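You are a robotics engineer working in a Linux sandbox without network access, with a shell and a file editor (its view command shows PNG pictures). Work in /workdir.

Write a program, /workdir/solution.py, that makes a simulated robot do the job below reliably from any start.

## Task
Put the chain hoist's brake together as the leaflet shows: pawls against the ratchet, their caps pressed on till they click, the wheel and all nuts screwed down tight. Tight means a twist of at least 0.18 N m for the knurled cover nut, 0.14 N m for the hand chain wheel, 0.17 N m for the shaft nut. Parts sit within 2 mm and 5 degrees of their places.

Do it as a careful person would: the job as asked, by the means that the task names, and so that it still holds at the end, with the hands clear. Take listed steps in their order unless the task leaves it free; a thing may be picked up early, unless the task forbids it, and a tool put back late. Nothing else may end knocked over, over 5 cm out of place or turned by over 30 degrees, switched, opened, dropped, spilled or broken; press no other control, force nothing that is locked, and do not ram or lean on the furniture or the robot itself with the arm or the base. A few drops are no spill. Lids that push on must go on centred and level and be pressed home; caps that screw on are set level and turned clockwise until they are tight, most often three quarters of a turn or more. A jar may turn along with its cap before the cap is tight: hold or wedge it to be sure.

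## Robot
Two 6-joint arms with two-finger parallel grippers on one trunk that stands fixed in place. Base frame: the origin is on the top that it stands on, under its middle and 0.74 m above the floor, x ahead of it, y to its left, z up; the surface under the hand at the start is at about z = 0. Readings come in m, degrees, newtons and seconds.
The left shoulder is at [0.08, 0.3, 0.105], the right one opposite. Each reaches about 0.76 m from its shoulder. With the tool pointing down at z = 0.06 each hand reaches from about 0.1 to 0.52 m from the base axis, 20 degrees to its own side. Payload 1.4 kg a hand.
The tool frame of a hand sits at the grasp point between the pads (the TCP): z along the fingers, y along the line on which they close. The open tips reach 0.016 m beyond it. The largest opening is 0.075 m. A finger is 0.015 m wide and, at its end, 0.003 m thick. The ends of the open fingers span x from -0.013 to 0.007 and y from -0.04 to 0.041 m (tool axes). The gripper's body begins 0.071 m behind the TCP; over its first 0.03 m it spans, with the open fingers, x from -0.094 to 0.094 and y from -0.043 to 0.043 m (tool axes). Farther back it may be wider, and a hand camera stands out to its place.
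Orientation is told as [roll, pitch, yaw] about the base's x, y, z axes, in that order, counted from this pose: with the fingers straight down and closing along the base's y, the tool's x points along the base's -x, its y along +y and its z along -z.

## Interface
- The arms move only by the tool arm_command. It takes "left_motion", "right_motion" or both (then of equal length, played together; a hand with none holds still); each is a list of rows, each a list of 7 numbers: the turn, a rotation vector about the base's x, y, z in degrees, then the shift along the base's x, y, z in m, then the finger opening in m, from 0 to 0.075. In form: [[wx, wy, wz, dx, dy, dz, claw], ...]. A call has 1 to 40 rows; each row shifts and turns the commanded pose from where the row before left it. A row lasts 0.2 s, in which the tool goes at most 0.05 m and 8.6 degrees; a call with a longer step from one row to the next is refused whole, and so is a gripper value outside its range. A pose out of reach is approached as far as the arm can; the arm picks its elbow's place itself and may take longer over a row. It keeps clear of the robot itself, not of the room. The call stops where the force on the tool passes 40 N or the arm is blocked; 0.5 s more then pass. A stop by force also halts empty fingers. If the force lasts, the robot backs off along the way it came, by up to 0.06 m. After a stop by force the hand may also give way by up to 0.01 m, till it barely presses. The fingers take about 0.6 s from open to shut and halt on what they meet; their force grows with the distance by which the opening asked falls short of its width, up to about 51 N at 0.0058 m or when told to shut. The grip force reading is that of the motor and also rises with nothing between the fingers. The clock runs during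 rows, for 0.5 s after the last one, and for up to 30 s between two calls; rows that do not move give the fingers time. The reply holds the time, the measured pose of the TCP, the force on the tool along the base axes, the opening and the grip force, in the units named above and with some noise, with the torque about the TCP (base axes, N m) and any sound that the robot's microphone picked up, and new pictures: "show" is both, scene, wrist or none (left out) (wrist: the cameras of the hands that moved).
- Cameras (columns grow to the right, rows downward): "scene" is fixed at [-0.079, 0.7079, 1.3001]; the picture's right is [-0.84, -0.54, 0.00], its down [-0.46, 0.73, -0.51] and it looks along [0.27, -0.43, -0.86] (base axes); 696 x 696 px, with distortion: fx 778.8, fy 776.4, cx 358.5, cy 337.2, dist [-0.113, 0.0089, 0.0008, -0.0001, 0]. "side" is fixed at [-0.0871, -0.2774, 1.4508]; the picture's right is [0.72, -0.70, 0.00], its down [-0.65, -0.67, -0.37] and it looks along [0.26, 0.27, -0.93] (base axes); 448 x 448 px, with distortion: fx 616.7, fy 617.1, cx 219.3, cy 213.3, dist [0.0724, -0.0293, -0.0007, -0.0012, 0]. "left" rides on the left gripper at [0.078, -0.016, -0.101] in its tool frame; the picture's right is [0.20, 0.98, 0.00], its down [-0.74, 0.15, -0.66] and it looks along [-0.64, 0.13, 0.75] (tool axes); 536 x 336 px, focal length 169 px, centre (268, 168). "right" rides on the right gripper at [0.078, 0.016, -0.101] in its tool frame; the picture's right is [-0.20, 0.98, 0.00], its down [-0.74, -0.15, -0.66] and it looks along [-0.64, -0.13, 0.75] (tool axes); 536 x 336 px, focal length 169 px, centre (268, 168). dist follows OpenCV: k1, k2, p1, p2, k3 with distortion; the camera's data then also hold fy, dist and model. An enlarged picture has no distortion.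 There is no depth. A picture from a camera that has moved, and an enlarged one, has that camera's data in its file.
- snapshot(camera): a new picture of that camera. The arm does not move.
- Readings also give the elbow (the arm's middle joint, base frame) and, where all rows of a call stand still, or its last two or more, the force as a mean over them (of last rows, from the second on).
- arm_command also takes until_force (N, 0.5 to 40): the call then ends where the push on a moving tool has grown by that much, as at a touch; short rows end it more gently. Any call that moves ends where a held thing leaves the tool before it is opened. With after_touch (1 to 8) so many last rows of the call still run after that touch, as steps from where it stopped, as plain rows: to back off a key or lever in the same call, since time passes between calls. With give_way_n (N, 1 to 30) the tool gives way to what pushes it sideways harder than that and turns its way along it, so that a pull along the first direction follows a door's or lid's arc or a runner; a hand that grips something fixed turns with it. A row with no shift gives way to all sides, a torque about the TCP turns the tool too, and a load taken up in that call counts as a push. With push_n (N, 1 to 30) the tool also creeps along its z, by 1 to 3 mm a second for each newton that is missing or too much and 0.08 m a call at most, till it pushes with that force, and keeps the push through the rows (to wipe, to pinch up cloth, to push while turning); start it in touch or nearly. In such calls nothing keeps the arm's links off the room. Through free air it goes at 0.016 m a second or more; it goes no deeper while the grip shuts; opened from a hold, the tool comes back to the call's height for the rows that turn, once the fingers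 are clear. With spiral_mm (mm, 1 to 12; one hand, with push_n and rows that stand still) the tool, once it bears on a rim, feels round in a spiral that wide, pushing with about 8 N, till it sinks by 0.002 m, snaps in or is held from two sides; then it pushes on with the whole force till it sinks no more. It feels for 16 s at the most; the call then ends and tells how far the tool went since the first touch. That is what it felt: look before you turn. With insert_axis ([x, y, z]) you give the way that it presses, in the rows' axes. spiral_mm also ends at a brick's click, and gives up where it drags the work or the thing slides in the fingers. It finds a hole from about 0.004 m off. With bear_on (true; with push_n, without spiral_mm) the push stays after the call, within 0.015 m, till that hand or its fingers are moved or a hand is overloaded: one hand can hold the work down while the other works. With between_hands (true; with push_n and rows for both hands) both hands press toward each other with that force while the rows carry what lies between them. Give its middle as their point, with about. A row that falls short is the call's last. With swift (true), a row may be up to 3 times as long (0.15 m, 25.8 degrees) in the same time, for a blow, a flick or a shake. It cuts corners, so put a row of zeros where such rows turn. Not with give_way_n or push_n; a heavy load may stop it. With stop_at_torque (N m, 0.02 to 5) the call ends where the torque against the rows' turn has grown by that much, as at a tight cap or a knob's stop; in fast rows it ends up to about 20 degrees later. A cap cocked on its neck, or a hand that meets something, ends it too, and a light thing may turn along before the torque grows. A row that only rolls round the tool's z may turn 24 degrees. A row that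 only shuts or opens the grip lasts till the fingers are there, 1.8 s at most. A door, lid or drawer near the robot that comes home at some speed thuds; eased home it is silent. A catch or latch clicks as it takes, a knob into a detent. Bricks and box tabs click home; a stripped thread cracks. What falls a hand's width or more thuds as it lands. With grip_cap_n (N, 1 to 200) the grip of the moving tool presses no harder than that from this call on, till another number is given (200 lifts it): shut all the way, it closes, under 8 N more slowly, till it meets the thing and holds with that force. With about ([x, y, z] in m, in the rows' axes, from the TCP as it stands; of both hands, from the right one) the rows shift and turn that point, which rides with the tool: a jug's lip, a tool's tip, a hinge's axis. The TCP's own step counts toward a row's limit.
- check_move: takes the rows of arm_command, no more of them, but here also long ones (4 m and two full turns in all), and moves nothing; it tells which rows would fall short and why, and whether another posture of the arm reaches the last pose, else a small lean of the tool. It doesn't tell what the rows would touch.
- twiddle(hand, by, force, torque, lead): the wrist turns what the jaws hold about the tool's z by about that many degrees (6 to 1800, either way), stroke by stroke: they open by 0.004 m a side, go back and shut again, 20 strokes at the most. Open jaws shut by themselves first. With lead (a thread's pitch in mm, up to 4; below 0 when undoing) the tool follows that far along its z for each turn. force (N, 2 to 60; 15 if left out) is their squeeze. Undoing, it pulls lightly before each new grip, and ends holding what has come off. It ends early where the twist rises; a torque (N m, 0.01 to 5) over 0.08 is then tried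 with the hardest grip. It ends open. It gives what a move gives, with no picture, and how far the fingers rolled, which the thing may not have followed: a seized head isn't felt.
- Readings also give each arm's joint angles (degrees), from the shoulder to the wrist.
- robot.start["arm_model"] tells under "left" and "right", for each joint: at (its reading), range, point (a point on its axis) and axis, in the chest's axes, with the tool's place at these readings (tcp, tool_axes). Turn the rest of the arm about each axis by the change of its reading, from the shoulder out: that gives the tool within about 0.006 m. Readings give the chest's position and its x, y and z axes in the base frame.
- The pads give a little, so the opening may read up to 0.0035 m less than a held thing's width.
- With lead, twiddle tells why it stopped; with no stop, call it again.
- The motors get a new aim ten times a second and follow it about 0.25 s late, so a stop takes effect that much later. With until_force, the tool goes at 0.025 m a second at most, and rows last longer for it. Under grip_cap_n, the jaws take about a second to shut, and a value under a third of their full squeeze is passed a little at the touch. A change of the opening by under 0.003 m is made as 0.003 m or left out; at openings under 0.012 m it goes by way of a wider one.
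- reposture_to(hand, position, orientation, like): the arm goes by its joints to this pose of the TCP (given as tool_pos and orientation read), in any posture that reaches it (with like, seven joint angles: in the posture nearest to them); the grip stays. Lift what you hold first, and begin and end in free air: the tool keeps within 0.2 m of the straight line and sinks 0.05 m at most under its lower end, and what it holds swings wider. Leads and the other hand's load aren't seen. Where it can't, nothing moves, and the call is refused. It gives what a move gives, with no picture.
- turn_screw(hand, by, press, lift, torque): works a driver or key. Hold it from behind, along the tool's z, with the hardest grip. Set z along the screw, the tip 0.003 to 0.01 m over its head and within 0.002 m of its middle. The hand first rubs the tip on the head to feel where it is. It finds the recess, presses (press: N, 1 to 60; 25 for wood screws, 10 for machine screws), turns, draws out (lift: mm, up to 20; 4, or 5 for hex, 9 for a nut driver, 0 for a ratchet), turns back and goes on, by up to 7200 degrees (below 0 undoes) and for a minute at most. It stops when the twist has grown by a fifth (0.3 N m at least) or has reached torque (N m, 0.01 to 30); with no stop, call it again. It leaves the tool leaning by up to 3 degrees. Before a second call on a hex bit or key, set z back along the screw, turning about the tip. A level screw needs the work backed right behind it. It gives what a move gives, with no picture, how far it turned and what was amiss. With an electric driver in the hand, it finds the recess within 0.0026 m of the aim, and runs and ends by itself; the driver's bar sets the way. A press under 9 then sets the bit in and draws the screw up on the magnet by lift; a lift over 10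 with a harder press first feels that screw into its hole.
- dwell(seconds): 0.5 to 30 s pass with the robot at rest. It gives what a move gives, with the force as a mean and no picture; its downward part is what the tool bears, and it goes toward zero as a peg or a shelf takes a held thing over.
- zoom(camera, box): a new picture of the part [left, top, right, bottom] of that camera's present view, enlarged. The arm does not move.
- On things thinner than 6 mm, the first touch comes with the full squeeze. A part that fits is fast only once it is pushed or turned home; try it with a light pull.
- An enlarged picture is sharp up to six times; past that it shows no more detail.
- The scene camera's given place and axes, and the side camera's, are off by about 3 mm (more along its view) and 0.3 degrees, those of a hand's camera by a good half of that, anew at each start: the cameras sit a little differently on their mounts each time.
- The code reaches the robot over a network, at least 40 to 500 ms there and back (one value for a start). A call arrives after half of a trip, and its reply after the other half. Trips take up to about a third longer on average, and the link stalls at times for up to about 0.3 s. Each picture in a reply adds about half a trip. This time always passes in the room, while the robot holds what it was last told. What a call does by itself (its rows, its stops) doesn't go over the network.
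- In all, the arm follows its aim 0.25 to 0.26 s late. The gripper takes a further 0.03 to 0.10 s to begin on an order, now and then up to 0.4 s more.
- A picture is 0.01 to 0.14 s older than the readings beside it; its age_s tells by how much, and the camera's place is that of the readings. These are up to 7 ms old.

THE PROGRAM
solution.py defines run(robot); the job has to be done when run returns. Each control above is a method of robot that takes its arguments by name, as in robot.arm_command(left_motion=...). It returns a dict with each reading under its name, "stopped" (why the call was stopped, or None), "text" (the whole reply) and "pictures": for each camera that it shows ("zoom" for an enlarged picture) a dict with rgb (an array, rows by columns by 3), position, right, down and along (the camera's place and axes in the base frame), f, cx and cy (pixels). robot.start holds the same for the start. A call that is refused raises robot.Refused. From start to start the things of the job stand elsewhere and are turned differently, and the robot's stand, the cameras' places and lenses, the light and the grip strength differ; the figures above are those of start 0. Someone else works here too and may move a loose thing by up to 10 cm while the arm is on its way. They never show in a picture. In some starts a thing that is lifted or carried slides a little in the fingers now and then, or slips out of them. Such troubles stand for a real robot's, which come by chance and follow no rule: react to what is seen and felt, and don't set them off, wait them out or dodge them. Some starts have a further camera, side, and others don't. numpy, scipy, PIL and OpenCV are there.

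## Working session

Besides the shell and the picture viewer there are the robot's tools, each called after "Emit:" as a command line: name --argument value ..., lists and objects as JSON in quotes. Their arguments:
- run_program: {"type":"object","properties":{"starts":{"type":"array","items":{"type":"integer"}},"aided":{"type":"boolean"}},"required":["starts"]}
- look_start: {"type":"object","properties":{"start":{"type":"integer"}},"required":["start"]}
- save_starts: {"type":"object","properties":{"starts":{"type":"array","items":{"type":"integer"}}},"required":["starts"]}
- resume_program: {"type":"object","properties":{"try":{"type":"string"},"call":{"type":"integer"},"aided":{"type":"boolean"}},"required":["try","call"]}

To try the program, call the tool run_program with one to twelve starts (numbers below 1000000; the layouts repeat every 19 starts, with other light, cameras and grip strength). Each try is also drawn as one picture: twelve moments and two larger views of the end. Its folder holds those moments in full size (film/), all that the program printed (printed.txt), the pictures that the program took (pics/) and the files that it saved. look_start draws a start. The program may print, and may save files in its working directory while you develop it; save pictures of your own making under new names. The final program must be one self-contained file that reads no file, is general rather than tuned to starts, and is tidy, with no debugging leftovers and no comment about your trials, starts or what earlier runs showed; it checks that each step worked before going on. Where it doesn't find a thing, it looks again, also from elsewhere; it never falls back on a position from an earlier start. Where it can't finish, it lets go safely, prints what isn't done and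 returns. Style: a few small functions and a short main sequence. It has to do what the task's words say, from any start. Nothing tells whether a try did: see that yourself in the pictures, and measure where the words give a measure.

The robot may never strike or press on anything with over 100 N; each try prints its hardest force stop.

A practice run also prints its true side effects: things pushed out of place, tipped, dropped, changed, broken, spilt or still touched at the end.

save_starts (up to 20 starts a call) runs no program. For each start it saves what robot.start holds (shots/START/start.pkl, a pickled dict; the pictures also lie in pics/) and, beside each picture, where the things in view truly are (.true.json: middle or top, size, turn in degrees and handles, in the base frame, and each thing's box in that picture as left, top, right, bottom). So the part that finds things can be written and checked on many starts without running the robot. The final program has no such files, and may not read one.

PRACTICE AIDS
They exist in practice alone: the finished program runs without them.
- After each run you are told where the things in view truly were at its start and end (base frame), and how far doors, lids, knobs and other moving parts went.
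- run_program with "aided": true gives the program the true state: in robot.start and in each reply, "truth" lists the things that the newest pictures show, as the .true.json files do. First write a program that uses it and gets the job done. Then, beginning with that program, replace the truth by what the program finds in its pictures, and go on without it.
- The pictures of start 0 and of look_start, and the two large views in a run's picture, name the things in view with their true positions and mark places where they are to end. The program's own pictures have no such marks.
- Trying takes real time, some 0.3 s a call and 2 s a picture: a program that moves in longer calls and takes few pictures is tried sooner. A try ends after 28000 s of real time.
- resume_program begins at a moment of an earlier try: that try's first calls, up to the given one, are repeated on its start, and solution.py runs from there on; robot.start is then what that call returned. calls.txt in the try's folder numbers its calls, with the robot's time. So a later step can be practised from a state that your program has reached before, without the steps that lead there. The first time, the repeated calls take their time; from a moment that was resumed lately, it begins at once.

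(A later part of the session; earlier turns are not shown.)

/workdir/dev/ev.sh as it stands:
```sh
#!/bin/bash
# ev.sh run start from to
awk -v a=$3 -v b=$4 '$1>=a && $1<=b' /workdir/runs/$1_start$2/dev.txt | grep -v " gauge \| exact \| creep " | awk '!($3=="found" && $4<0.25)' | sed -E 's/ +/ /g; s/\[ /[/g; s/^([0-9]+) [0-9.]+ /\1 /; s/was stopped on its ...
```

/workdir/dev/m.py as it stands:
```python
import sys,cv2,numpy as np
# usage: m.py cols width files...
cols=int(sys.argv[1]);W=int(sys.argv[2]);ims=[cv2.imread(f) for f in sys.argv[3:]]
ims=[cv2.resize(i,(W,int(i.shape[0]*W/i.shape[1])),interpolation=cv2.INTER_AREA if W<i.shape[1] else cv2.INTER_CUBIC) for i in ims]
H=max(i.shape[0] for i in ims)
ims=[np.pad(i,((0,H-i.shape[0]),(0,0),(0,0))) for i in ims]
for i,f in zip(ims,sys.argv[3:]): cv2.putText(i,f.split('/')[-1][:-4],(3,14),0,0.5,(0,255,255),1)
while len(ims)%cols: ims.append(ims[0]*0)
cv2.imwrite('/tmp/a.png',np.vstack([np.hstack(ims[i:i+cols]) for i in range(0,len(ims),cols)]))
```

Emit:
run_program --starts '[141,145,147,148,149,150,151,143]' --aided true

```text
start 141: the program ran to its end; ended at 1894 s after 1054 calls; force stops 0; side effects: none; picture: runs/043_start141/film.png
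truly, at the start (base frame, m): brake hub middle [0.248, 0.286, 0.03], turned -73.0 degrees; friction disc middle [0.333, 0.316, 0.023], turned -73.0 degrees; friction disc middle [0.359, 0.234, 0.023], turned -73.0 degrees; bronze bush middle [0.272, 0.21, 0.024], turned -73.0 degrees; ratchet ring middle [0.386, 0.149, 0.024], turned -73.0 degrees; check washer middle [0.295, 0.138, 0.023], turned -73.0 degrees; pawl middle [0.282, -0.266, 0.004], turned -79.0 degrees; pawl middle [0.212, -0.298, 0.004], turned -122.0 degrees; wheel guard middle [0.512, -0.542, 0.009], turned -49.0 degrees; pawl cap middle [0.198, -0.378, 0.006], turned 35.0 degrees; knurled cover nut middle [0.314, -0.35, 0.007], turned 78.0 degrees; pawl cap middle [0.236, -0.422, 0.006], turned -2.0 degrees; knurled cover nut middle [0.244, -0.516, 0.007], turned -9.0 degrees; hand chain wheel middle [0.429, -0.266, 0.02], turned 155.0 degrees; shaft nut middle [0.173, -0.204, 0.006], turned 132.0 degrees; brake parts rest middle [0.317, 0.218, 0.011], turned -73.0 degrees
truly, at the end (base frame, m): brake hub middle [0.36, -0.1, 0.094], turned -57.0 degrees; friction disc middle [0.36, -0.1, 0.102], turned -94.0 degrees; friction disc middle [0.36, -0.101, 0.093], turned -116.0 degrees; bronze bush middle [0.36, -0.101, 0.097], turned -113.0 degrees; ratchet ring middle [0.36, -0.102, 0.097], turned -122.0 degrees; check washer middle [0.361, -0.1, 0.146], turned -110.0 degrees; pawl middle [0.399, -0.093, 0.097], turned 91.0 degrees; pawl middle [0.322, -0.107, 0.097], turned -88.0 degrees; wheel guard middle [0.36, -0.099, 0.156], turned 90.0 degrees; pawl cap middle [0.313, -0.1, 0.107], turned 154.0 degrees; knurled cover nut middle [0.36, -0.17, 0.171], turned 160.0 degrees; pawl cap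 middle [0.407, -0.1, 0.107], turned 96.0 degrees; knurled cover nut middle [0.36, -0.03, 0.171], turned 141.0 degrees; hand chain wheel middle [0.36, -0.1, 0.123], turned -119.0 degrees; shaft nut middle [0.36, -0.1, 0.153], turned 142.0 degrees; packing block middle [0.24, 0.965, 0.018], turned -90.0 degrees

start 145: the program ran to its end; ended at 2044 s after 1165 calls; force stops 0; side effects: none; picture: runs/043_start145/film.png
truly, at the start (base frame, m): brake hub middle [0.24, 0.404, 0.03], turned -69.0 degrees; friction disc middle [0.323, 0.439, 0.023], turned -69.0 degrees; friction disc middle [0.354, 0.359, 0.023], turned -69.0 degrees; bronze bush middle [0.268, 0.329, 0.024], turned -69.0 degrees; ratchet ring middle [0.385, 0.275, 0.024], turned -69.0 degrees; check washer middle [0.295, 0.259, 0.023], turned -69.0 degrees; pawl middle [0.212, -0.128, 0.004], turned -84.0 degrees; pawl middle [0.235, -0.187, 0.004], turned -126.0 degrees; wheel guard middle [0.588, -0.149, 0.009], turned -121.0 degrees; pawl cap middle [0.097, -0.123, 0.006], turned -73.0 degrees; knurled cover nut middle [0.332, -0.263, 0.007], turned -120.0 degrees; pawl cap middle [0.15, -0.286, 0.006], turned -74.0 degrees; knurled cover nut middle [0.346, -0.322, 0.007], turned 173.0 degrees; hand chain wheel middle [0.368, -0.138, 0.02], turned 20.0 degrees; shaft nut middle [0.241, -0.038, 0.006], turned 104.0 degrees; brake parts rest middle [0.312, 0.341, 0.011], turned -69.0 degrees
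truly, at the end (base frame, m): friction disc middle [0.361, 0.05, 0.102], turned -177.0 degrees; friction disc middle [0.361, 0.05, 0.093], turned -98.0 degrees; ratchet ring middle [0.36, 0.051, 0.097], turned -105.0 degrees; check washer middle [0.36, 0.049, 0.146], turned -80.0 degrees; pawl middle [0.398, 0.057, 0.097], turned 93.0 degrees; pawl middle [0.322, 0.043, 0.097], turned -88.0 degrees; wheel guard middle [0.36, 0.051, 0.156], turned -90.0 degrees; pawl cap middle [0.407, 0.05, 0.107], turned -3.0 degrees; knurled cover nut middle [0.36, 0.12, 0.171], turned -17.0 degrees; pawl cap middle [0.313, 0.05, 0.107], turned 14.0 degrees; knurled cover nut middle [0.36, -0.02, 0.171], turned -90.0 degrees; hand chain wheel middle [0.36, 0.05, 0.123], turned 50.0 degrees; shaft nut middle [0.36, 0.05, 0.153], turned 125.0 degrees; chalk flask middle [0.1, -0.98, 0.051], turned -90.0 degrees; brake parts rest middle [0.312, 0.341, 0.011], turned -69.0 degrees; pocket tape middle [0.1, -1.055, 0.015], turned -90.0 degrees
Mishap: the pawl is not well in the hand.

start 147: the program ran to its end; ended at 2228 s after 1210 calls; force stops 0; side effects: none; picture: runs/043_start147/film.png
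truly, at the start (base frame, m): brake hub middle [0.325, 0.239, 0.03], turned -109.0 degrees; friction disc middle [0.411, 0.212, 0.023], turned -109.0 degrees; friction disc middle [0.383, 0.131, 0.023], turned -109.0 degrees; bronze bush middle [0.299, 0.164, 0.024], turned -109.0 degrees; ratchet ring middle [0.353, 0.047, 0.024], turned -109.0 degrees; check washer middle [0.274, 0.093, 0.023], turned -109.0 degrees; pawl middle [0.138, -0.2, 0.004], turned -115.0 degrees; pawl middle [0.238, -0.393, 0.004], turned -84.0 degrees; wheel guard middle [0.57, -0.414, 0.009], turned 26.0 degrees; pawl cap middle [0.129, -0.459, 0.006], turned 89.0 degrees; knurled cover nut middle [0.182, -0.386, 0.007], turned 152.0 degrees; pawl cap middle [0.149, -0.54, 0.006], turned 99.0 degrees; knurled cover nut middle [0.425, -0.56, 0.007], turned -48.0 degrees; hand chain wheel middle [0.397, -0.343, 0.02], turned -106.0 degrees; shaft nut middle [0.237, -0.167, 0.006], turned 16.0 degrees; brake parts rest middle [0.339, 0.144, 0.011], turned -109.0 degrees
truly, at the end (base frame, m): brake hub middle [0.36, -0.15, 0.094], turned -158.0 degrees; friction disc middle [0.361, -0.15, 0.102], turned 172.0 degrees; friction disc middle [0.36, -0.149, 0.093], turned -137.0 degrees; bronze bush middle [0.36, -0.149, 0.097], turned -128.0 degrees; ratchet ring middle [0.36, -0.149, 0.097], turned -138.0 degrees; check washer middle [0.361, -0.15, 0.146], turned -137.0 degrees; pawl middle [0.322, -0.157, 0.097], turned -88.0 degrees; pawl middle [0.399, -0.143, 0.097], turned 91.0 degrees; wheel guard middle [0.36, -0.149, 0.156], turned 90.0 degrees; pawl cap middle [0.313, -0.15, 0.107], turned -124.0 degrees; knurled cover nut middle [0.36, -0.22, 0.171], turned -46.0 degrees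; pawl cap middle [0.407, -0.15, 0.107], turned -148.0 degrees; knurled cover nut middle [0.36, -0.08, 0.171], turned 71.0 degrees; hand chain wheel middle [0.36, -0.15, 0.123], turned -10.0 degrees; shaft nut middle [0.36, -0.15, 0.153], turned 14.0 degrees; packing block middle [0.24, 0.915, 0.018], turned -90.0 degrees
Mishap: the left arm is kept from its way.
Mishap: the ratchet ring does not sit right.
Mishap: the ratchet ring does not sit right.
Mishap: the friction disc does not sit right.

start 148: the program ran to its end; ended at 2106 s after 1172 calls; force stops 0; side effects: none; picture: runs/043_start148/film.png
truly, at the start (base frame, m): brake hub middle [0.37, 0.443, 0.03], turned -90.0 degrees; friction disc middle [0.46, 0.447, 0.023], turned -90.0 degrees; friction disc middle [0.461, 0.361, 0.023], turned -90.0 degrees; bronze bush middle [0.371, 0.363, 0.024], turned -90.0 degrees; ratchet ring middle [0.462, 0.272, 0.024], turned -90.0 degrees; check washer middle [0.372, 0.288, 0.023], turned -90.0 degrees; pawl middle [0.196, -0.021, 0.004], turned -85.0 degrees; pawl middle [0.198, -0.106, 0.004], turned -114.0 degrees; wheel guard middle [0.392, -0.348, 0.009], turned -108.0 degrees; pawl cap middle [0.194, -0.216, 0.006], turned -161.0 degrees; knurled cover nut middle [0.234, -0.261, 0.007], turned 177.0 degrees; pawl cap middle [0.228, -0.166, 0.006], turned -66.0 degrees; knurled cover nut middle [0.276, -0.336, 0.007], turned 109.0 degrees; hand chain wheel middle [0.416, -0.148, 0.02], turned 177.0 degrees; shaft nut middle [0.149, 0.097, 0.006], turned -28.0 degrees; brake parts rest middle [0.416, 0.358, 0.011], turned -90.0 degrees
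truly, at the end (base frame, m): brake hub middle [0.36, 0.05, 0.094], turned -161.0 degrees; friction disc middle [0.36, 0.051, 0.102], turned -177.0 degrees; ratchet ring middle [0.361, 0.051, 0.097], turned -101.0 degrees; check washer middle [0.36, 0.05, 0.146], turned 159.0 degrees; pawl middle [0.398, 0.057, 0.097], turned 92.0 degrees; pawl middle [0.322, 0.043, 0.097], turned -89.0 degrees; wheel guard middle [0.361, 0.049, 0.156], turned -90.0 degrees; pawl cap middle [0.313, 0.05, 0.107], turned -129.0 degrees; knurled cover nut middle [0.36, 0.12, 0.171], turned -78.0 degrees; pawl cap middle [0.407, 0.05, 0.107], turned -21.0 degrees; knurled cover nut middle [0.36, -0.02, 0.171], turned -134.0 degrees; hand chain wheel middle [0.36, 0.05, 0.123], turned -140.0 degrees; shaft nut middle [0.36, 0.05, 0.153], turned 133.0 degrees; chalk flask middle [0.1, -0.98, 0.051], turned -90.0 degrees; pocket tape middle [0.1, -1.055, 0.015], turned -90.0 degrees; chalk reel middle [0.01, -1.05, 0.016], turned -90.0 degrees
Mishap: the pawl is not where it was.
Mishap: the left arm is kept from its way.

start 149: the program ran to its end; ended at 1880 s after 1119 calls; force stops 0; side effects: none; picture: runs/043_start149/film.png
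truly, at the start (base frame, m): brake hub middle [0.257, 0.378, 0.03], turned -75.0 degrees; friction disc middle [0.343, 0.405, 0.023], turned -75.0 degrees; friction disc middle [0.365, 0.322, 0.023], turned -75.0 degrees; bronze bush middle [0.278, 0.301, 0.024], turned -75.0 degrees; ratchet ring middle [0.389, 0.236, 0.024], turned -75.0 degrees; check washer middle [0.297, 0.229, 0.023], turned -75.0 degrees; pawl middle [0.307, -0.156, 0.004], turned -63.0 degrees; pawl middle [0.357, -0.092, 0.004], turned -88.0 degrees; wheel guard middle [0.276, -0.428, 0.009], turned -164.0 degrees; pawl cap middle [0.261, -0.28, 0.006], turned 32.0 degrees; knurled cover nut middle [0.472, -0.24, 0.007], turned -142.0 degrees; pawl cap middle [0.252, -0.197, 0.006], turned -116.0 degrees; knurled cover nut middle [0.307, -0.256, 0.007], turned 152.0 degrees; hand chain wheel middle [0.449, -0.111, 0.02], turned -6.0 degrees; shaft nut middle [0.175, -0.009, 0.006], turned -78.0 degrees; brake parts rest middle [0.322, 0.308, 0.011], turned -75.0 degrees
truly, at the end (base frame, m): brake hub middle [0.36, 0.05, 0.094], turned -100.0 degrees; friction disc middle [0.361, 0.05, 0.102], turned -175.0 degrees; friction disc middle [0.361, 0.05, 0.093], turned -94.0 degrees; bronze bush middle [0.361, 0.051, 0.097], turned -80.0 degrees; ratchet ring middle [0.361, 0.051, 0.097], turned -100.0 degrees; check washer middle [0.36, 0.049, 0.146], turned -76.0 degrees; pawl middle [0.399, 0.057, 0.097], turned 90.0 degrees; pawl middle [0.322, 0.043, 0.097], turned -89.0 degrees; wheel guard middle [0.361, 0.051, 0.156], turned -90.0 degrees; pawl cap middle [0.313, 0.05, 0.107], turned 30.0 degrees; knurled cover nut middle [0.36, -0.02, 0.171], turned -76.0 degrees; pawl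 cap middle [0.407, 0.05, 0.107], turned -75.0 degrees; knurled cover nut middle [0.36, 0.12, 0.171], turned -110.0 degrees; hand chain wheel middle [0.36, 0.05, 0.123], turned 60.0 degrees; shaft nut middle [0.36, 0.05, 0.153], turned 13.0 degrees; chalk flask middle [0.1, -0.98, 0.051], turned -90.0 degrees
Mishap: the right arm was stopped on its way: stopped in row 5 (right hand): the held thing left the tool; the commanded pose is now the measured one.
Mishap: the knurled cover nut is not where it was.

start 150: the program ran to its end; ended at 2019 s after 1228 calls; force stops 0; side effects: none; picture: runs/043_start150/film.png
truly, at the start (base frame, m): brake hub middle [0.25, 0.417, 0.03], turned -68.0 degrees; friction disc middle [0.332, 0.454, 0.023], turned -68.0 degrees; friction disc middle [0.364, 0.374, 0.023], turned -68.0 degrees; bronze bush middle [0.28, 0.343, 0.024], turned -68.0 degrees; ratchet ring middle [0.398, 0.292, 0.024], turned -68.0 degrees; check washer middle [0.308, 0.273, 0.023], turned -68.0 degrees; pawl middle [0.217, -0.004, 0.004], turned -73.0 degrees; pawl middle [0.277, -0.11, 0.004], turned -67.0 degrees; wheel guard middle [0.5, -0.321, 0.009], turned -87.0 degrees; pawl cap middle [0.113, -0.195, 0.006], turned 115.0 degrees; knurled cover nut middle [0.182, -0.125, 0.007], turned -106.0 degrees; pawl cap middle [0.236, -0.337, 0.006], turned 86.0 degrees; knurled cover nut middle [0.424, -0.337, 0.007], turned 165.0 degrees; hand chain wheel middle [0.411, -0.132, 0.02], turned -82.0 degrees; shaft nut middle [0.156, 0.046, 0.006], turned -143.0 degrees; brake parts rest middle [0.323, 0.355, 0.011], turned -68.0 degrees
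truly, at the end (base frame, m): brake hub middle [0.36, 0.05, 0.094], turned -116.0 degrees; friction disc middle [0.36, 0.05, 0.102], turned -177.0 degrees; friction disc middle [0.361, 0.05, 0.093], turned -93.0 degrees; bronze bush middle [0.361, 0.05, 0.097], turned -81.0 degrees; ratchet ring middle [0.361, 0.05, 0.097], turned -100.0 degrees; check washer middle [0.36, 0.049, 0.146], turned -80.0 degrees; pawl middle [0.322, 0.043, 0.097], turned -88.0 degrees; pawl middle [0.399, 0.057, 0.097], turned 90.0 degrees; wheel guard middle [0.36, 0.05, 0.156], turned 90.0 degrees; pawl cap middle [0.313, 0.05, 0.107], turned -146.0 degrees; knurled cover nut middle [0.36, 0.12, 0.171], turned -23.0 degrees; pawl cap middle [0.407, 0.05, 0.107], turned -158.0 degrees; knurled cover nut middle [0.36, -0.02, 0.171], turned -105.0 degrees; hand chain wheel middle [0.36, 0.05, 0.123], turned -1.0 degrees; shaft nut middle [0.36, 0.05, 0.153], turned 13.0 degrees; chalk flask middle [0.1, -0.98, 0.051], turned -90.0 degrees
Mishap: the left arm does not get to where it is sent.
Mishap: the hand chain wheel came out of the hand.

start 151: the program ran to its end; ended at 2423 s after 1453 calls; force stops 0; side effects: none; picture: runs/043_start151/film.png
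truly, at the start (base frame, m): brake hub middle [0.522, 0.569, 0.03], turned -162.0 degrees; friction disc middle [0.553, 0.485, 0.023], turned -162.0 degrees; friction disc middle [0.471, 0.458, 0.023], turned -162.0 degrees; bronze bush middle [0.446, 0.544, 0.024], turned -162.0 degrees; ratchet ring middle [0.387, 0.43, 0.024], turned -162.0 degrees; check washer middle [0.375, 0.521, 0.023], turned -162.0 degrees; pawl middle [0.2, 0.244, 0.004], turned -126.0 degrees; pawl middle [0.114, 0.187, 0.004], turned -113.0 degrees; wheel guard middle [0.18, -0.148, 0.009], turned -132.0 degrees; pawl cap middle [0.07, 0.074, 0.006], turned 98.0 degrees; knurled cover nut middle [0.207, -0.008, 0.007], turned 129.0 degrees; pawl cap middle [0.002, -0.08, 0.006], turned -55.0 degrees; knurled cover nut middle [0.116, -0.017, 0.007], turned -155.0 degrees; hand chain wheel middle [0.384, 0.008, 0.02], turned -65.0 degrees; shaft nut middle [0.277, 0.368, 0.006], turned -90.0 degrees; brake parts rest middle [0.455, 0.5, 0.011], turned -162.0 degrees
truly, at the end (base frame, m): brake hub middle [0.361, 0.205, 0.094], turned 155.0 degrees; check washer middle [0.361, 0.204, 0.146], turned 143.0 degrees; pawl middle [0.329, 0.227, 0.097], turned -133.0 degrees; wheel guard middle [0.361, 0.206, 0.156], turned 45.0 degrees; knurled cover nut middle [0.41, 0.255, 0.171], turned -122.0 degrees; pawl cap middle [0.327, 0.238, 0.107], turned 118.0 degrees; knurled cover nut middle [0.311, 0.156, 0.171], turned -108.0 degrees; hand chain wheel middle [0.361, 0.205, 0.123], turned 5.0 degrees; shaft nut middle [0.361, 0.205, 0.153], turned -99.0 degrees; tool holder leaflet middle [-0.255, -0.579, 0.133], turned -135.0 degrees; brake parts rest middle [0.455, 0.5, 0.011],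 turned -162.0 degrees
Mishap: the friction disc does not sit right.
Mishap: the friction disc does not sit right.
Mishap: the friction disc does not sit right.
Mishap: there is no free path for the left arm.
Mishap: the friction disc does not sit right.
Mishap: the right arm was stopped on its way: stopped in row 7 (right hand): the arm was blocked (forearm on something outside); the commanded pose is now the measured one.
Mishap: the shaft nut is not where it was.

start 143: the program ran to its end; ended at 1983 s after 1014 calls; force stops 0; side effects: none; picture: runs/043_start143/film.png
truly, at the start (base frame, m): brake hub middle [0.45, 0.483, 0.03], turned -126.0 degrees; friction disc middle [0.525, 0.433, 0.023], turned -126.0 degrees; friction disc middle [0.474, 0.363, 0.023], turned -126.0 degrees; bronze bush middle [0.403, 0.419, 0.024], turned -126.0 degrees; ratchet ring middle [0.422, 0.291, 0.024], turned -126.0 degrees; check washer middle [0.359, 0.358, 0.023], turned -126.0 degrees; pawl middle [0.182, 0.178, 0.004], turned -102.0 degrees; pawl middle [0.241, 0.008, 0.004], turned -149.0 degrees; wheel guard middle [0.241, -0.272, 0.009], turned -44.0 degrees; pawl cap middle [0.16, -0.023, 0.006], turned -137.0 degrees; knurled cover nut middle [0.125, -0.054, 0.007], turned -151.0 degrees; pawl cap middle [0.065, -0.106, 0.006], turned -124.0 degrees; knurled cover nut middle [0.139, -0.157, 0.007], turned 143.0 degrees; hand chain wheel middle [0.27, -0.098, 0.02], turned -138.0 degrees; shaft nut middle [0.239, 0.223, 0.006], turned 158.0 degrees; brake parts rest middle [0.437, 0.388, 0.011], turned -126.0 degrees
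truly, at the end (base frame, m): brake hub middle [0.361, 0.134, 0.094], turned 177.0 degrees; friction disc middle [0.361, 0.134, 0.102], turned -168.0 degrees; friction disc middle [0.361, 0.134, 0.093], turned -164.0 degrees; bronze bush middle [0.361, 0.133, 0.097], turned -175.0 degrees; ratchet ring middle [0.361, 0.133, 0.097], turned -164.0 degrees; check washer middle [0.361, 0.134, 0.146], turned -175.0 degrees; pawl middle [0.328, 0.157, 0.097], turned -135.0 degrees; pawl middle [0.393, 0.112, 0.097], turned 48.0 degrees; wheel guard middle [0.361, 0.135, 0.156], turned 45.0 degrees; knurled cover nut middle [0.41, 0.184, 0.171], turned -12.0 degrees; pawl cap middle [0.327, 0.168, 0.107], turned -27.0 degrees; knurled cover nut middle [0.311, 0.085, 0.171], turned -70.0 degrees; hand chain wheel middle [0.361, 0.134, 0.123], turned -65.0 degrees; shaft nut middle [0.361, 0.134, 0.153], turned -32.0 degrees; tool holder leaflet middle [-0.255, -0.65, 0.133], turned -135.0 degrees; brake parts rest middle [0.437, 0.388, 0.011], turned -126.0 degrees
```

```bash
cd /workdir; for s in 141 145 147 148 149 150 151 143; do echo == $s; grep "TROUBLE" runs/043_start$s/dev.txt | cut -c1-260; done
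```

```text
== 141
== 145
326 478.2 TROUBLE the pawl is not well in the hand pawl [([0.396, 0.056, 0.122], 91.0, 1, [0.118, 0.126]), ([0.235, -0.187, 0.004], -126.0, 0, [0.0, 0.008])]
== 147
94 169.1 TROUBLE the left arm is kept from its way brake hub [([0.36, -0.15, 0.094], -159.0, 0, [0.085, 0.103])]
315 497.3 TROUBLE the ratchet ring does not sit right ratchet ring [([0.362, -0.15, 0.1], -152.0, 6, [0.093, 0.106])]
347 541.1 TROUBLE the ratchet ring does not sit right ratchet ring [([0.362, -0.15, 0.099], -146.0, 3, [0.094, 0.103])]
423 675.4 TROUBLE the friction disc does not sit right friction disc [([0.361, -0.154, 0.104], 163.0, 4, [0.099, 0.108]), ([0.36, -0.15, 0.093], -148.0, 0, [0.091, 0.094])]
== 148
380 573.4 TROUBLE the pawl is not where it was pawl [([0.398, 0.057, 0.097], 92.0, 7, [0.09, 0.103]), ([0.198, -0.106, 0.004], -114.0, 0, [0.0, 0.008])]
698 1163.5 TROUBLE the left arm is kept from its way check washer [([0.36, 0.05, 0.146], 156.0, 0, [0.144, 0.148])]
== 149
328 401.8 TROUBLE the right arm was stopped on its way: stopped in row 5 (right hand): the held thing left the tool; the commanded pose is now the measured one pawl [([0.399, 0.057, 0.097], 90.0, 7, [0.09, 0.103]), ([0.311, -0.091, 0.004], 40.0, 180, [0.0, 0.0
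987 1593.7 TROUBLE the knurled cover nut is not where it was knurled cover nut [([0.42, -0.21, 0.007], -142.0, 0, [0.0, 0.013]), ([0.36, 0.12, 0.171], -110.0, 0, [0.164, 0.177])]
== 150
485 678.8 TROUBLE the left arm does not get to where it is sent pawl cap [([0.113, -0.195, 0.006], 115.0, 0, [0.0, 0.012]), ([0.407, 0.05, 0.107], -158.0, 0, [0.102, 0.113])]
697 972.1 TROUBLE the hand chain wheel came out of the hand hand chain wheel [([0.36, 0.05, 0.134], -91.0, 0, [0.115, 0.154])]
== 151
427 467.4 TROUBLE the friction disc does not sit right friction disc [([0.365, 0.204, 0.104], 155.0, 5, [0.1, 0.107]), ([0.361, 0.205, 0.093], 138.0, 0, [0.091, 0.094])]
459 496.1 TROUBLE the friction disc does not sit right friction disc [([0.365, 0.205, 0.104], 157.0, 5, [0.099, 0.108]), ([0.361, 0.205, 0.093], 138.0, 0, [0.091, 0.094])]
491 522.9 TROUBLE the friction disc does not sit right friction disc [([0.365, 0.203, 0.104], 149.0, 5, [0.1, 0.107]), ([0.361, 0.205, 0.093], 138.0, 0, [0.091, 0.094])]
500 528.9 TROUBLE there is no free path for the left arm friction disc [([0.365, 0.203, 0.104], 149.0, 5, [0.1, 0.107]), ([0.361, 0.205, 0.093], 138.0, 0, [0.091, 0.094])]
554 610.9 TROUBLE the friction disc does not sit right friction disc [([0.361, 0.209, 0.104], 121.0, 5, [0.099, 0.108]), ([0.361, 0.205, 0.093], 133.0, 0, [0.091, 0.094])]
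964 1334.0 TROUBLE the right arm was stopped on its way: stopped in row 7 (right hand): the arm was blocked (forearm on something outside); the commanded pose is now the measured one shaft nut [([0.277, 0.368, 0.006], -90.0, 0, [0.0, 0.011])]
970 1346.9 TROUBLE the shaft nut is not where it was shaft nut [([0.277, 0.368, 0.006], -90.0, 0, [0.0, 0.011])]
== 143
```

```bash
cd /workdir; dev/ev.sh 043 151 385 600 170; echo; dev/ev.sh 043 151 955 1000 170; grep -n "^96[0-4] " runs/043_start151/moves.txt | cut -c1-260; grep -A18 SURVEYED runs/043_start151/dev.txt | cut -c1-120
```

```text
386 sight left 0.76 [541.08 483.46 20.6 ]
392 sight left 0.82 [541.14 484.39 21.48]
396 grip left w 50.8 None
398 held left 0.76 [542.51 485.75 47.34]
400 held left 0.48 [348. 209.35 165.26]
409 aligned [0.03 0.04 0.06 -0.56 0.36 59.97] left w 50.8 None
423 sight left 0.44 [349.67 203.8 103.81]
423 SEAT 0.44 [0.24 -2.01 -0.04 -0.81 -0.57 3.81]
426 sight left 0.25 [349.1 203.61 102.3 ]
426 SEAT 0.25 [-0.85 0.49 -0.8 -0.37 -0.16 2.3 ]
427 TROUBLE the friction disc does not sit right friction disc [([0.365, 0.204, 0.104], 155.0, 5, [0.1, 0.107]), ([0.361, 0.205, 0.093], 138.0, 0, [0.091, 0.094])]
434 sight left 0.81 [352.59 203.06 103.09]
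434 SEAT 0.81 [0.74 -4.54 -0.44 -3.76 -1.16 3.09]
435 REGRIP friction disc left 2.3 tilt 25
447 grip left w 49.2 None
448 held left 0.44 [350.37 203.04 103.34]
455 sight left 0.48 [349.46 203.26 103.66]
455 SEAT 0.48 [0.77 -1.78 11.41 -0.83 -0.14 3.66]
458 sight left 0.29 [349.1 203.88 103.09]
458 SEAT 0.29 [-0.78 0.23 10.19 -0.18 -0.44 3.09]
459 TROUBLE the friction disc does not sit right friction disc [([0.365, 0.205, 0.104], 157.0, 5, [0.099, 0.108]), ([0.361, 0.205, 0.093], 138.0, 0, [0.091, 0.094])]
466 sight left 0.47 [350.3 203.02 102.77]
466 SEAT 0.47 [0.29 -1.37 8.64 -1.66 -0.43 2.77]
467 REGRIP friction disc left 2.4 tilt 20
479 grip left w 49.2 None
480 held left 0.48 [350.28 201.82 103.8 ]
487 sight left 0.4 [349.15 202.74 104. ]
487 SEAT 0.40 [0.23 -1.11 -0.71 -0.78 0.61 4. ]
490 sight left 0.22 [348.53 203.63 98.94]
490 SEAT 0.22 [0.27 -0.17 -3.79 0.15 0.07 -1.06]
491 TROUBLE the friction disc does not sit right friction disc [([0.365, 0.203, 0.104], 149.0, 5, [0.1, 0.107]), ([0.361, 0.205, 0.093], 138.0, 0, [0.091, 0.094])]
498 sight left 0.45 [351.59 202.03 103.61]
498 SEAT 0.45 [2.04 0.5 -3.65 -3.29 0.21 3.61]
499 REGRIP friction disc left 2.4 tilt 25
500 TROUBLE there is no free path for the left arm friction disc [([0.365, 0.203, 0.104], 149.0, 5, [0.1, 0.107]), ([0.361, 0.205, 0.093], 138.0, 0, [0.091, 0.094])]
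507 sight left 0.83 [352.68 201.5 102.09]
507 SEAT 0.83 [-0.98 -4.33 -25.39 -4.16 1.75 2.09]
508 REGRIP friction disc left 2.5 tilt 25
520 grip left w 49.2 None
521 held left 0.45 [349.4 202.84 103.32]
523 spiral [-1.06 -1.59 24.31 -1.77 0.34 2.53] left w 49.2 None
526 held left 0.76 [348.81 207.05 166.52]
535 aligned [-0.01 -0.09 -0.2 -1.38 -0.92 60.11] left w 49.2 None
545 spiral [-0.46 4.43 -0.68 4.92 -2.72 1.12] left w 49.2 None
550 sight left 0.28 [348.9 204.41 101.94]
550 SEAT 0.28 [-1.17 0.07 -3.15 0.53 -0.61 1.94]
553 sight left 0.3 [348.74 203.83 99.13]
553 SEAT 0.30 [-0.07 0.42 -2.61 0.14 -0.14 -0.87]
554 TROUBLE the friction disc does not sit right friction disc [([0.361, 0.209, 0.104], 121.0, 5, [0.099, 0.108]), ([0.361, 0.205, 0.093], 133.0, 0, [0.091, 0.094])]
561 sight left 0.83 [349.26 207.54 102.37]
561 SEAT 0.83 [2.91 3.77 -3.7 2.9 -2.69 2.37]
562 REGRIP friction disc left 3.0 tilt 35
572 grip left w 50.2 None
573 held left 0.82 [347.2 204.08 101.63]
579 sight left 0.85 [348.8 203.09 100.49]
579 SEAT 0.85 [0.13 -0.18 -1.45 -0.5 0.22 0.49]
580 DONE friction disc [([0.361, 0.204, 0.102], 124.0, 0, [0.1, 0.103]), ([0.361, 0.204, 0.093], 133.0, 0, [0.091, 0.094])]
581 FETCH pawl left 4.3 tilt 20 sweep 0
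583 sight left 0.78 [184.3 252.41 -0.07]
587 sight left 0.78 [184.76 252.94 0.49]
593 grip left w 15.2 None
595 held left 0.73 [185.4 251.82 28.15]
597 held left 0.84 [382.84 167.79 120.1 ]

955 inspect left 0.47 [477.36 29.49 2.96] 98.7
958 inspect right 0.42 [475.21 28.55 11.77] 99.25
961 inspect left 0.42 [464.84 18.27 9.79] 106.22
964 TROUBLE the right arm was stopped on its way: stopped in row 7 (right hand): the arm was blocked (forearm on something outside); the commanded pose is now the measure
967 TURNOVER shaft nut left 19.4 106 to 46 [358.14 -14.76 9.92]
969 sight left 0.12 [462.89 15.84 15.86]
970 TROUBLE the shaft nut is not where it was shaft nut [([0.277, 0.368, 0.006], -90.0, 0, [0.0, 0.011])]
977 found 0.36 [450.05 50.41 11.38] shaft nut scene
978 found 0.55 [482.05 71.7 11.8 ] shaft nut scene
980 inspect left 0.37 [497.43 57.87 9.66] 56.68
982 found 0.53 [471.7 110. 55.4] shaft nut side
983 found 0.61 [456.25 127.46 80.35] shaft nut side
985 inspect left 0.44 [463.46 136.67 77.85] 85.07
987 inspect left 0.5 [466.28 126.02 77.11] 125.06
989 inspect left 0.56 [472.14 122.46 73.72] 101.0
991 inspect left 0.57 [460.86 132.73 69.05] 98.01
994 found 0.49 [610.55 201.09 54.27] shaft nut left
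995 found 0.52 [564.91 157.53 96.86] shaft nut left
996 found 0.47 [659.47 16.07 99.29] shaft nut left
998 found 0.49 [427.67 92.42 80.02] shaft nut left
1000 inspect left 0.51 [551.84 146.87 94.19] 106.08
1216:960 1319.0 l 27 [-5.1, -11.2, -68.8, 384.9, -619.2, -39.8] 75.0 {} -> [480.4, 26.8, 110.2] F [-5.2, 4.6, -1.1] M [0.02, 0.03, -0.02] w 74.8 0.0 
1218:962 1331.6 l 29 [11.2, 22.8, 73.1, -386.4, 620.0, 38.1] 75.0 {} -> [95.9, 645.9, 146.4] F [-0.4, -5.4, -2.0] M [-0.02, -0.03, 0.06] w 74.8 0.1 
1219:963 1334.0 r 27 [9.9, -20.3, 105.6, 367.3, 667.3, -70.4] 75.0 {} -> [270.9, -620.4, 88.4] F [-3.1, 5.7, -1.5] M [0.01, 0.02, -0.02] w 74.4 0.0 the right forearm leant on something, up to 28 N stops so far: 1 stopped in row 7 (right hand): the arm was bloc
168 174.8 SURVEYED hoist [348.7  203.62] -45.3
168 174.8     hoist [348.7  203.62   0.  ] -45
168 174.8     leaflet [630.08 237.72   0.  ] -54
168 174.8     parts rest [445.09 498.75   0.  ] -162
168 174.8     brake hub [512.01 567.82  21.  ] -162 err [-9.99 -1.18]
168 174.8     bronze bush [435.93 543.09  21.  ] -162 err [-10.07  -0.91]
168 174.8     check washer [364.61 519.9   21.  ] -162 err [-10.39  -1.1 ]
168 174.8     friction disc [542.69 483.16  21.  ] -162 err [-10.31  -1.84]
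168 174.8     friction disc [460.91 456.57  21.  ] -162 err [-10.09  -1.43]
168 174.8     ratchet ring [376.27 429.05  21.  ] -162 err [-10.73  -0.95]
168 174.8     wheel guard [ 166.06 -148.89    0.  ] 48 err [-13.94  -0.89]
168 174.8     hand chain wheel [371.18   6.5    0.  ] 55 err [-12.82  -1.5 ]
168 174.8     pawl [ 96.61 196.57   0.  ] -114 err [-12.77  -0.54]
168 174.8     pawl [185.1  254.27   0.  ] -126 err [-12.67  -0.62]
168 174.8     pawl cap [56.74 73.46  0.  ] -139 err [-13.26  -0.54]
168 174.8     knurled cover nut [193.62  -8.99   0.  ] -49 err [-13.38  -0.99]
168 174.8     knurled cover nut [102.02 -17.7    0.  ] 27 err [-13.98  -0.7 ]
168 174.8     pawl cap [-12.28 -81.36   0.  ] 1 err [-14.28  -1.36]
169 174.8 FETCH brake hub left 2.2 tilt 30 sweep 0
```

```bash
cd /workdir; ls runs/043_start151/tr | grep TROUBLE; python3 dev/m.py 3 600 runs/043_start151/tr/096[4-7]_TROUBLE*.jpg runs/043_start151/tr/042[7-9]_TROUBLE_w.jpg
```

```text
0427_TROUBLE_w.jpg
0429_TROUBLE_s.jpg
0459_TROUBLE_w.jpg
0461_TROUBLE_s.jpg
0491_TROUBLE_w.jpg
0493_TROUBLE_s.jpg
0500_TROUBLE_w.jpg
0502_TROUBLE_s.jpg
0554_TROUBLE_w.jpg
0556_TROUBLE_s.jpg
0965_TROUBLE_s.jpg
0970_TROUBLE_w.jpg
0972_TROUBLE_s.jpg
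```

View /tmp/a.png

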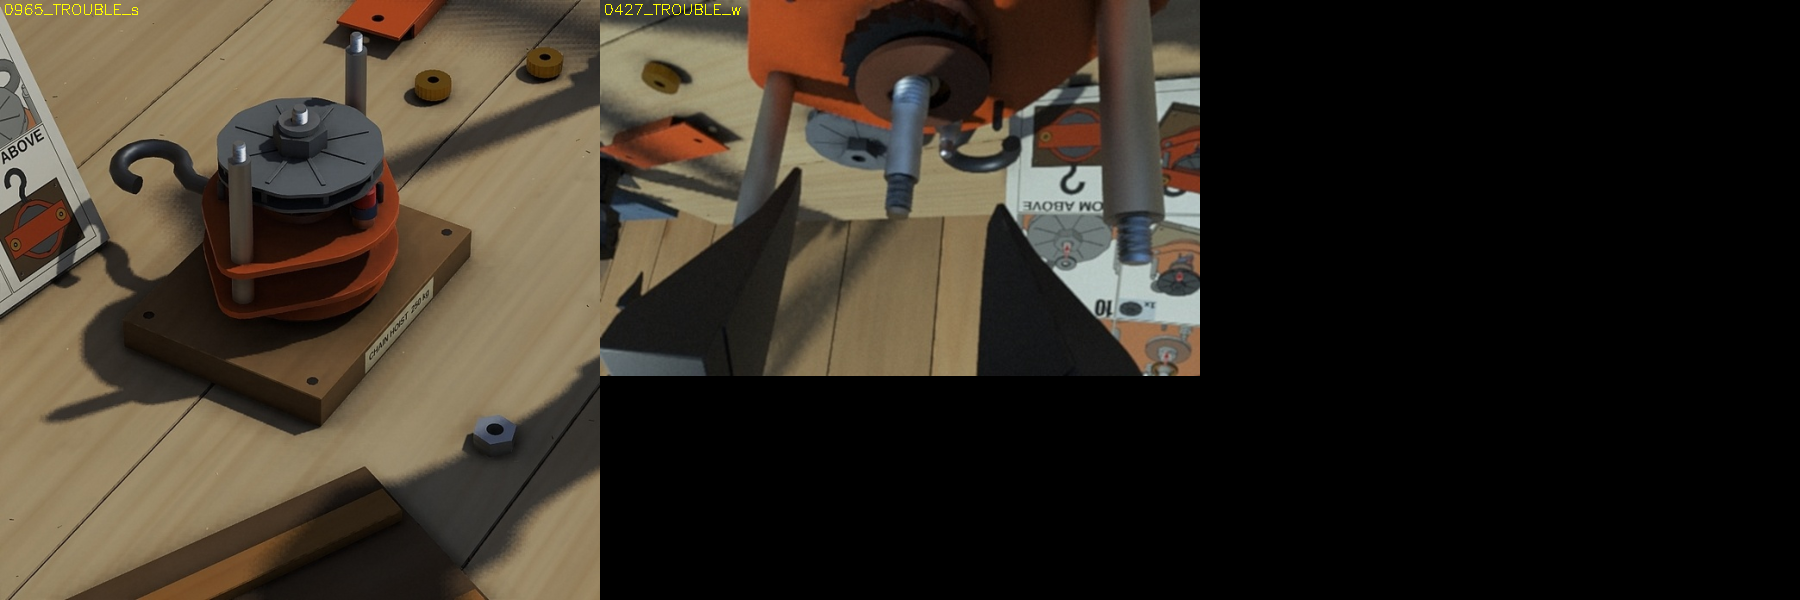

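```bash
cd /workdir; T=runs/043_start151/tr; python3 dev/m.py 3 536 $T/0398_held.jpg $T/0400_held.jpg $T/0423_sight.jpg $T/0434_sight.jpg $T/0448_held.jpg $T/0480_held.jpg; cp /tmp/a.png /tmp/b.png; grep "shaft nut\|SURVEYED" runs/043_start151/dev.txt | cut -c1-140 | head -70; python3 dev/m.py 2 700 shots/18/pics/*scene.png shots/18/pics/*side.png shots/18/pics/*right.png
```

```text
32 44.8 found  0.21 [  -0.     -0.   -169.25    1.92    0.61    0.  ] [284.92 570.61   0.  ] shaft nut scene
33 44.8 found  0.14 [  -0.     -0.   -107.32    1.09    2.79    0.  ] [ 77.09 398.79   0.  ] shaft nut scene
34 44.8 found  0.11 [  -0.     -0.   -149.85   -0.05    2.1     0.  ] [  57.95 -447.9     0.  ] shaft nut scene
35 44.8 found  0.1 [  0.     0.   165.02  -2.57   0.65   0.  ] [  67.43 -215.35    0.  ] shaft nut scene
36 44.8 found  0.23 [  0.     0.   164.07   1.61   1.9    0.  ] [  89.61 -478.1     0.  ] shaft nut scene
40 44.8 found  0.17 [  0.     0.   178.9    1.98   6.29   0.  ] [  68.98 -212.71    0.  ] shaft nut side
41 44.8 found  0.25 [  0.     0.   -80.22   2.47   7.43   0.  ] [423.47  31.43   0.  ] shaft nut side
42 44.8 found  0.17 [  0.     0.   -62.59   0.54  -7.98   0.  ] [ 70.54 214.02   0.  ] shaft nut side
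43 44.8 found  0.15 [ 0.    0.   59.84  1.94 -1.08  0.  ] [  68.94 -238.08    0.  ] shaft nut side
44 44.8 found  0.14 [  -0.     -0.   -116.18    1.29    0.06    0.  ] [299.29 651.06   0.  ] shaft nut side
47 71.3 found  0.26 [  0.     0.   -73.13   1.25  -0.27   0.  ] [ -24.75 -120.27    0.  ] shaft nut left
48 71.3 found  0.19 [ 0.    0.   59.02  2.61 -0.43  0.  ] [  69.61 -216.43    0.  ] shaft nut left
49 71.3 found  0.15 [  -0.     -0.   -120.48   -2.64   -7.04    0.  ] [  25.36 -247.04    0.  ] shaft nut left
50 71.3 found  0.15 [  0.     0.   120.64  -2.07   5.24   0.  ] [  25.93 -213.76    0.  ] shaft nut left
51 71.3 found  0.17 [  0.     0.   -61.43   2.46  -5.16   0.  ] [  69.46 -239.16    0.  ] shaft nut left
54 76.7 found  0.25 [  0.     0.   134.82  -5.25  -0.15   0.  ] [262.75 392.85   0.  ] shaft nut left
55 76.7 found  0.16 [  0.     0.   -47.    -8.63  -3.58   0.  ] [283.37 374.42   0.  ] shaft nut left
56 76.7 found  0.16 [  0.     0.   134.77   1.27  -1.07   0.  ] [368.27  76.93   0.  ] shaft nut left
57 76.7 found  0.25 [  0.     0.   -17.68  -0.1   -2.76   0.  ] [357.9   60.24   0.  ] shaft nut left
58 76.7 found  0.17 [ 0.    0.    4.69 -0.84  6.94  0.  ] [312.16 378.94   0.  ] shaft nut left
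60 76.7 found  0.14 [  -0.     -0.   -112.42    1.01   -0.26    0.  ] [ 77.01 398.74   0.  ] shaft nut scene
61 76.7 found  0.2 [  0.     0.   174.8   -3.1   -7.62   0.  ] [237.9   79.38   0.  ] shaft nut scene
62 76.7 found  0.18 [  0.     0.   146.73   2.71  15.5    0.  ] [ 108.71 -488.5     0.  ] shaft nut scene
63 76.7 found  0.27 [  -0.     -0.   -136.31    3.19    7.41    0.  ] [  91.19 -472.59    0.  ] shaft nut scene
64 76.7 found  0.16 [ 0.    0.   -1.54 -1.72 -0.79  0.  ] [ 32.28 398.21   0.  ] shaft nut scene
66 76.7 found  0.15 [ 0.    0.   64.42  0.89  2.1   0.  ] [ 70.89 389.1    0.  ] shaft nut side
67 76.7 found  0.19 [  0.     0.   179.57  -1.     0.05   0.  ] [ 27.   390.05   0.  ] shaft nut side
68 76.7 found  0.16 [  -0.     -0.   -119.04    2.18   -5.19    0.  ] [  69.18 -221.19    0.  ] shaft nut side
69 76.7 found  0.13 [  0.     0.   143.73  12.13  -2.28   0.  ] [634.13 375.72   0.  ] shaft nut side
70 76.7 found  0.17 [  -0.     -0.   -120.06    1.88   -3.69    0.  ] [  68.88 -246.69    0.  ] shaft nut side
74 95.7 found  0.15 [  0.     0.   179.31  -1.03   5.31   0.  ] [ 26.97 245.31   0.  ] shaft nut right
75 95.7 found  0.26 [  0.     0.   -77.09   4.99  -4.02   0.  ] [ 320.99 -193.02    0.  ] shaft nut right
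76 95.7 found  0.14 [  0.     0.   144.58  -2.51  -0.6    0.  ] [97.49 20.4   0.  ] shaft nut right
77 95.7 found  0.16 [ 0.    0.   -0.   -0.53 -3.91  0.  ] [ 27.47 212.09   0.  ] shaft nut right
78 95.7 found  0.07 [  0.     0.   127.5   -3.09  -2.72   0.  ] [180.91 222.28   0.  ] shaft nut right
81 100.9 found  0.2 [  0.     0.   -54.42  -9.43  -6.26   0.  ] [321.57  59.74   0.  ] shaft nut right
82 100.9 found  0.16 [  0.     0.   167.91   2.4    4.88   0.  ] [438.4  127.88   0.  ] shaft nut right
83 100.9 found  0.24 [  0.     0.   -49.03  10.89   5.34   0.  ] [380.89 101.34   0.  ] shaft nut right
84 100.9 found  0.07 [  0.     0.   -35.58   3.14   5.24   0.  ] [334.14 -18.76   0.  ] shaft nut right
85 100.9 found  0.22 [  -0.     -0.   -132.56   16.07   -8.04    0.  ] [458.07  93.96   0.  ] shaft nut right
87 100.9 found  0.19 [ 0.    0.   20.82  1.59 -1.21  0.  ] [281.59 565.79   0.  ] shaft nut scene
88 100.9 found  0.13 [  0.     0.   122.     4.26  -0.62   0.  ] [ 77.26 398.38   0.  ] shaft nut scene
89 100.9 found  0.2 [  0.     0.   -68.53   0.73  -2.34   0.  ] [241.73  84.66   0.  ] shaft nut scene
90 100.9 found  0.11 [  0.     0.   -74.32  -2.56   0.61   0.  ] [  67.44 -215.39    0.  ] shaft nut scene
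91 100.9 found  0.25 [  0.     0.   163.66   3.5    8.33   0.  ] [  91.5  -471.67    0.  ] shaft nut scene
93 100.9 found  0.2 [ 0.    0.   44.65 -1.63  0.43  0.  ] [275.37 558.43   0.  ] shaft nut side
94 100.9 found  0.26 [ 0.    0.   50.29 -8.82 10.96  0.  ] [  70.18 -583.04    0.  ] shaft nut side
95 100.9 found  0.18 [  0.     0.   176.39   0.56  -1.94   0.  ] [ 70.56 214.06   0.  ] shaft nut side
96 100.9 found  0.18 [  0.     0.   119.76   1.78   1.44   0.  ] [  68.78 -214.56    0.  ] shaft nut side
97 100.9 found  0.14 [  0.     0.   -12.2    1.72  -6.01   0.  ] [293.72 644.99   0.  ] shaft nut side
101 120.4 found  0.1 [  -0.     -0.   -139.36   -1.3    16.84    0.  ] [ -45.3  -343.16    0.  ] shaft nut left
102 120.4 found  0.15 [ -0.    -0.   -92.2   -5.62   7.58   0.  ] [ -37.62 -367.42    0.  ] shaft nut left
103 120.4 found  0.27 [ 0.    0.   59.42 -3.62 -5.46  0.  ] [  21.38 -215.46    0.  ] shaft nut left
104 120.4 found  0.16 [  0.     0.   175.36   3.7    8.51   0.  ] [  64.7  -213.49    0.  ] shaft nut left
105 120.4 found  0.28 [ 0.    0.   58.67 -3.89  9.66  0.  ] [  21.11 -230.34    0.  ] shaft nut left
108 126.0 found  0.11 [  0.     0.   -54.03  -6.87   4.85   0.  ] [372.13  88.85   0.  ] shaft nut left
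109 126.0 found  0.14 [  0.     0.   -67.81  -4.29   4.81   0.  ] [371.71 367.81   0.  ] shaft nut left
110 126.0 found  0.14 [  0.     0.   -40.12   9.52  18.84   0.  ] [370.52 372.84   0.  ] shaft nut left
111 126.0 found  0.12 [  0.     0.   -84.06   0.29  -2.38   0.  ] [328.29 360.62   0.  ] shaft nut left
112 126.0 found  0.19 [  -0.     -0.   -133.51   14.12    1.74    0.  ] [333.12 403.74   0.  ] shaft nut left
115 131.4 found  0.11 [  0.     0.   -11.2   -2.35  -1.16   0.  ] [325.65 346.84   0.  ] shaft nut left
116 131.4 found  0.09 [  0.     0.   -87.42   5.84  -4.57   0.  ] [405.84 352.43   0.  ] shaft nut left
117 131.4 found  0.14 [  0.     0.   156.35   8.88   6.31   0.  ] [543.88 402.31   0.  ] shaft nut left
118 131.4 found  0.11 [  -0.     -0.   -104.89    2.79    3.69    0.  ] [138.79 594.69   0.  ] shaft nut left
119 131.4 found  0.13 [  0.     0.   -14.38   5.54  -1.37   0.  ] [183.54 628.63   0.  ] shaft nut left
121 131.4 found  0.2 [  -0.     -0.   -169.64    3.73   -2.38    0.  ] [244.73  84.62   0.  ] shaft nut scene
122 131.4 found  0.22 [  0.     0.   164.88   1.89   7.16   0.  ] [ 107.89 -496.84    0.  ] shaft nut scene
123 131.4 found  0.17 [ 0.    0.   59.02  1.69  0.19  0.  ] [467.69 255.19   0.  ] shaft nut scene
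124 131.4 found  0.23 [  0.     0.   -16.29   3.55   8.47   0.  ] [  91.55 -471.53    0.  ] shaft nut scene
125 131.4 found  0.13 [ 0.    0.   98.45  1.02  2.64  0.  ] [ 77.02 398.64   0.  ] shaft nut scene
```

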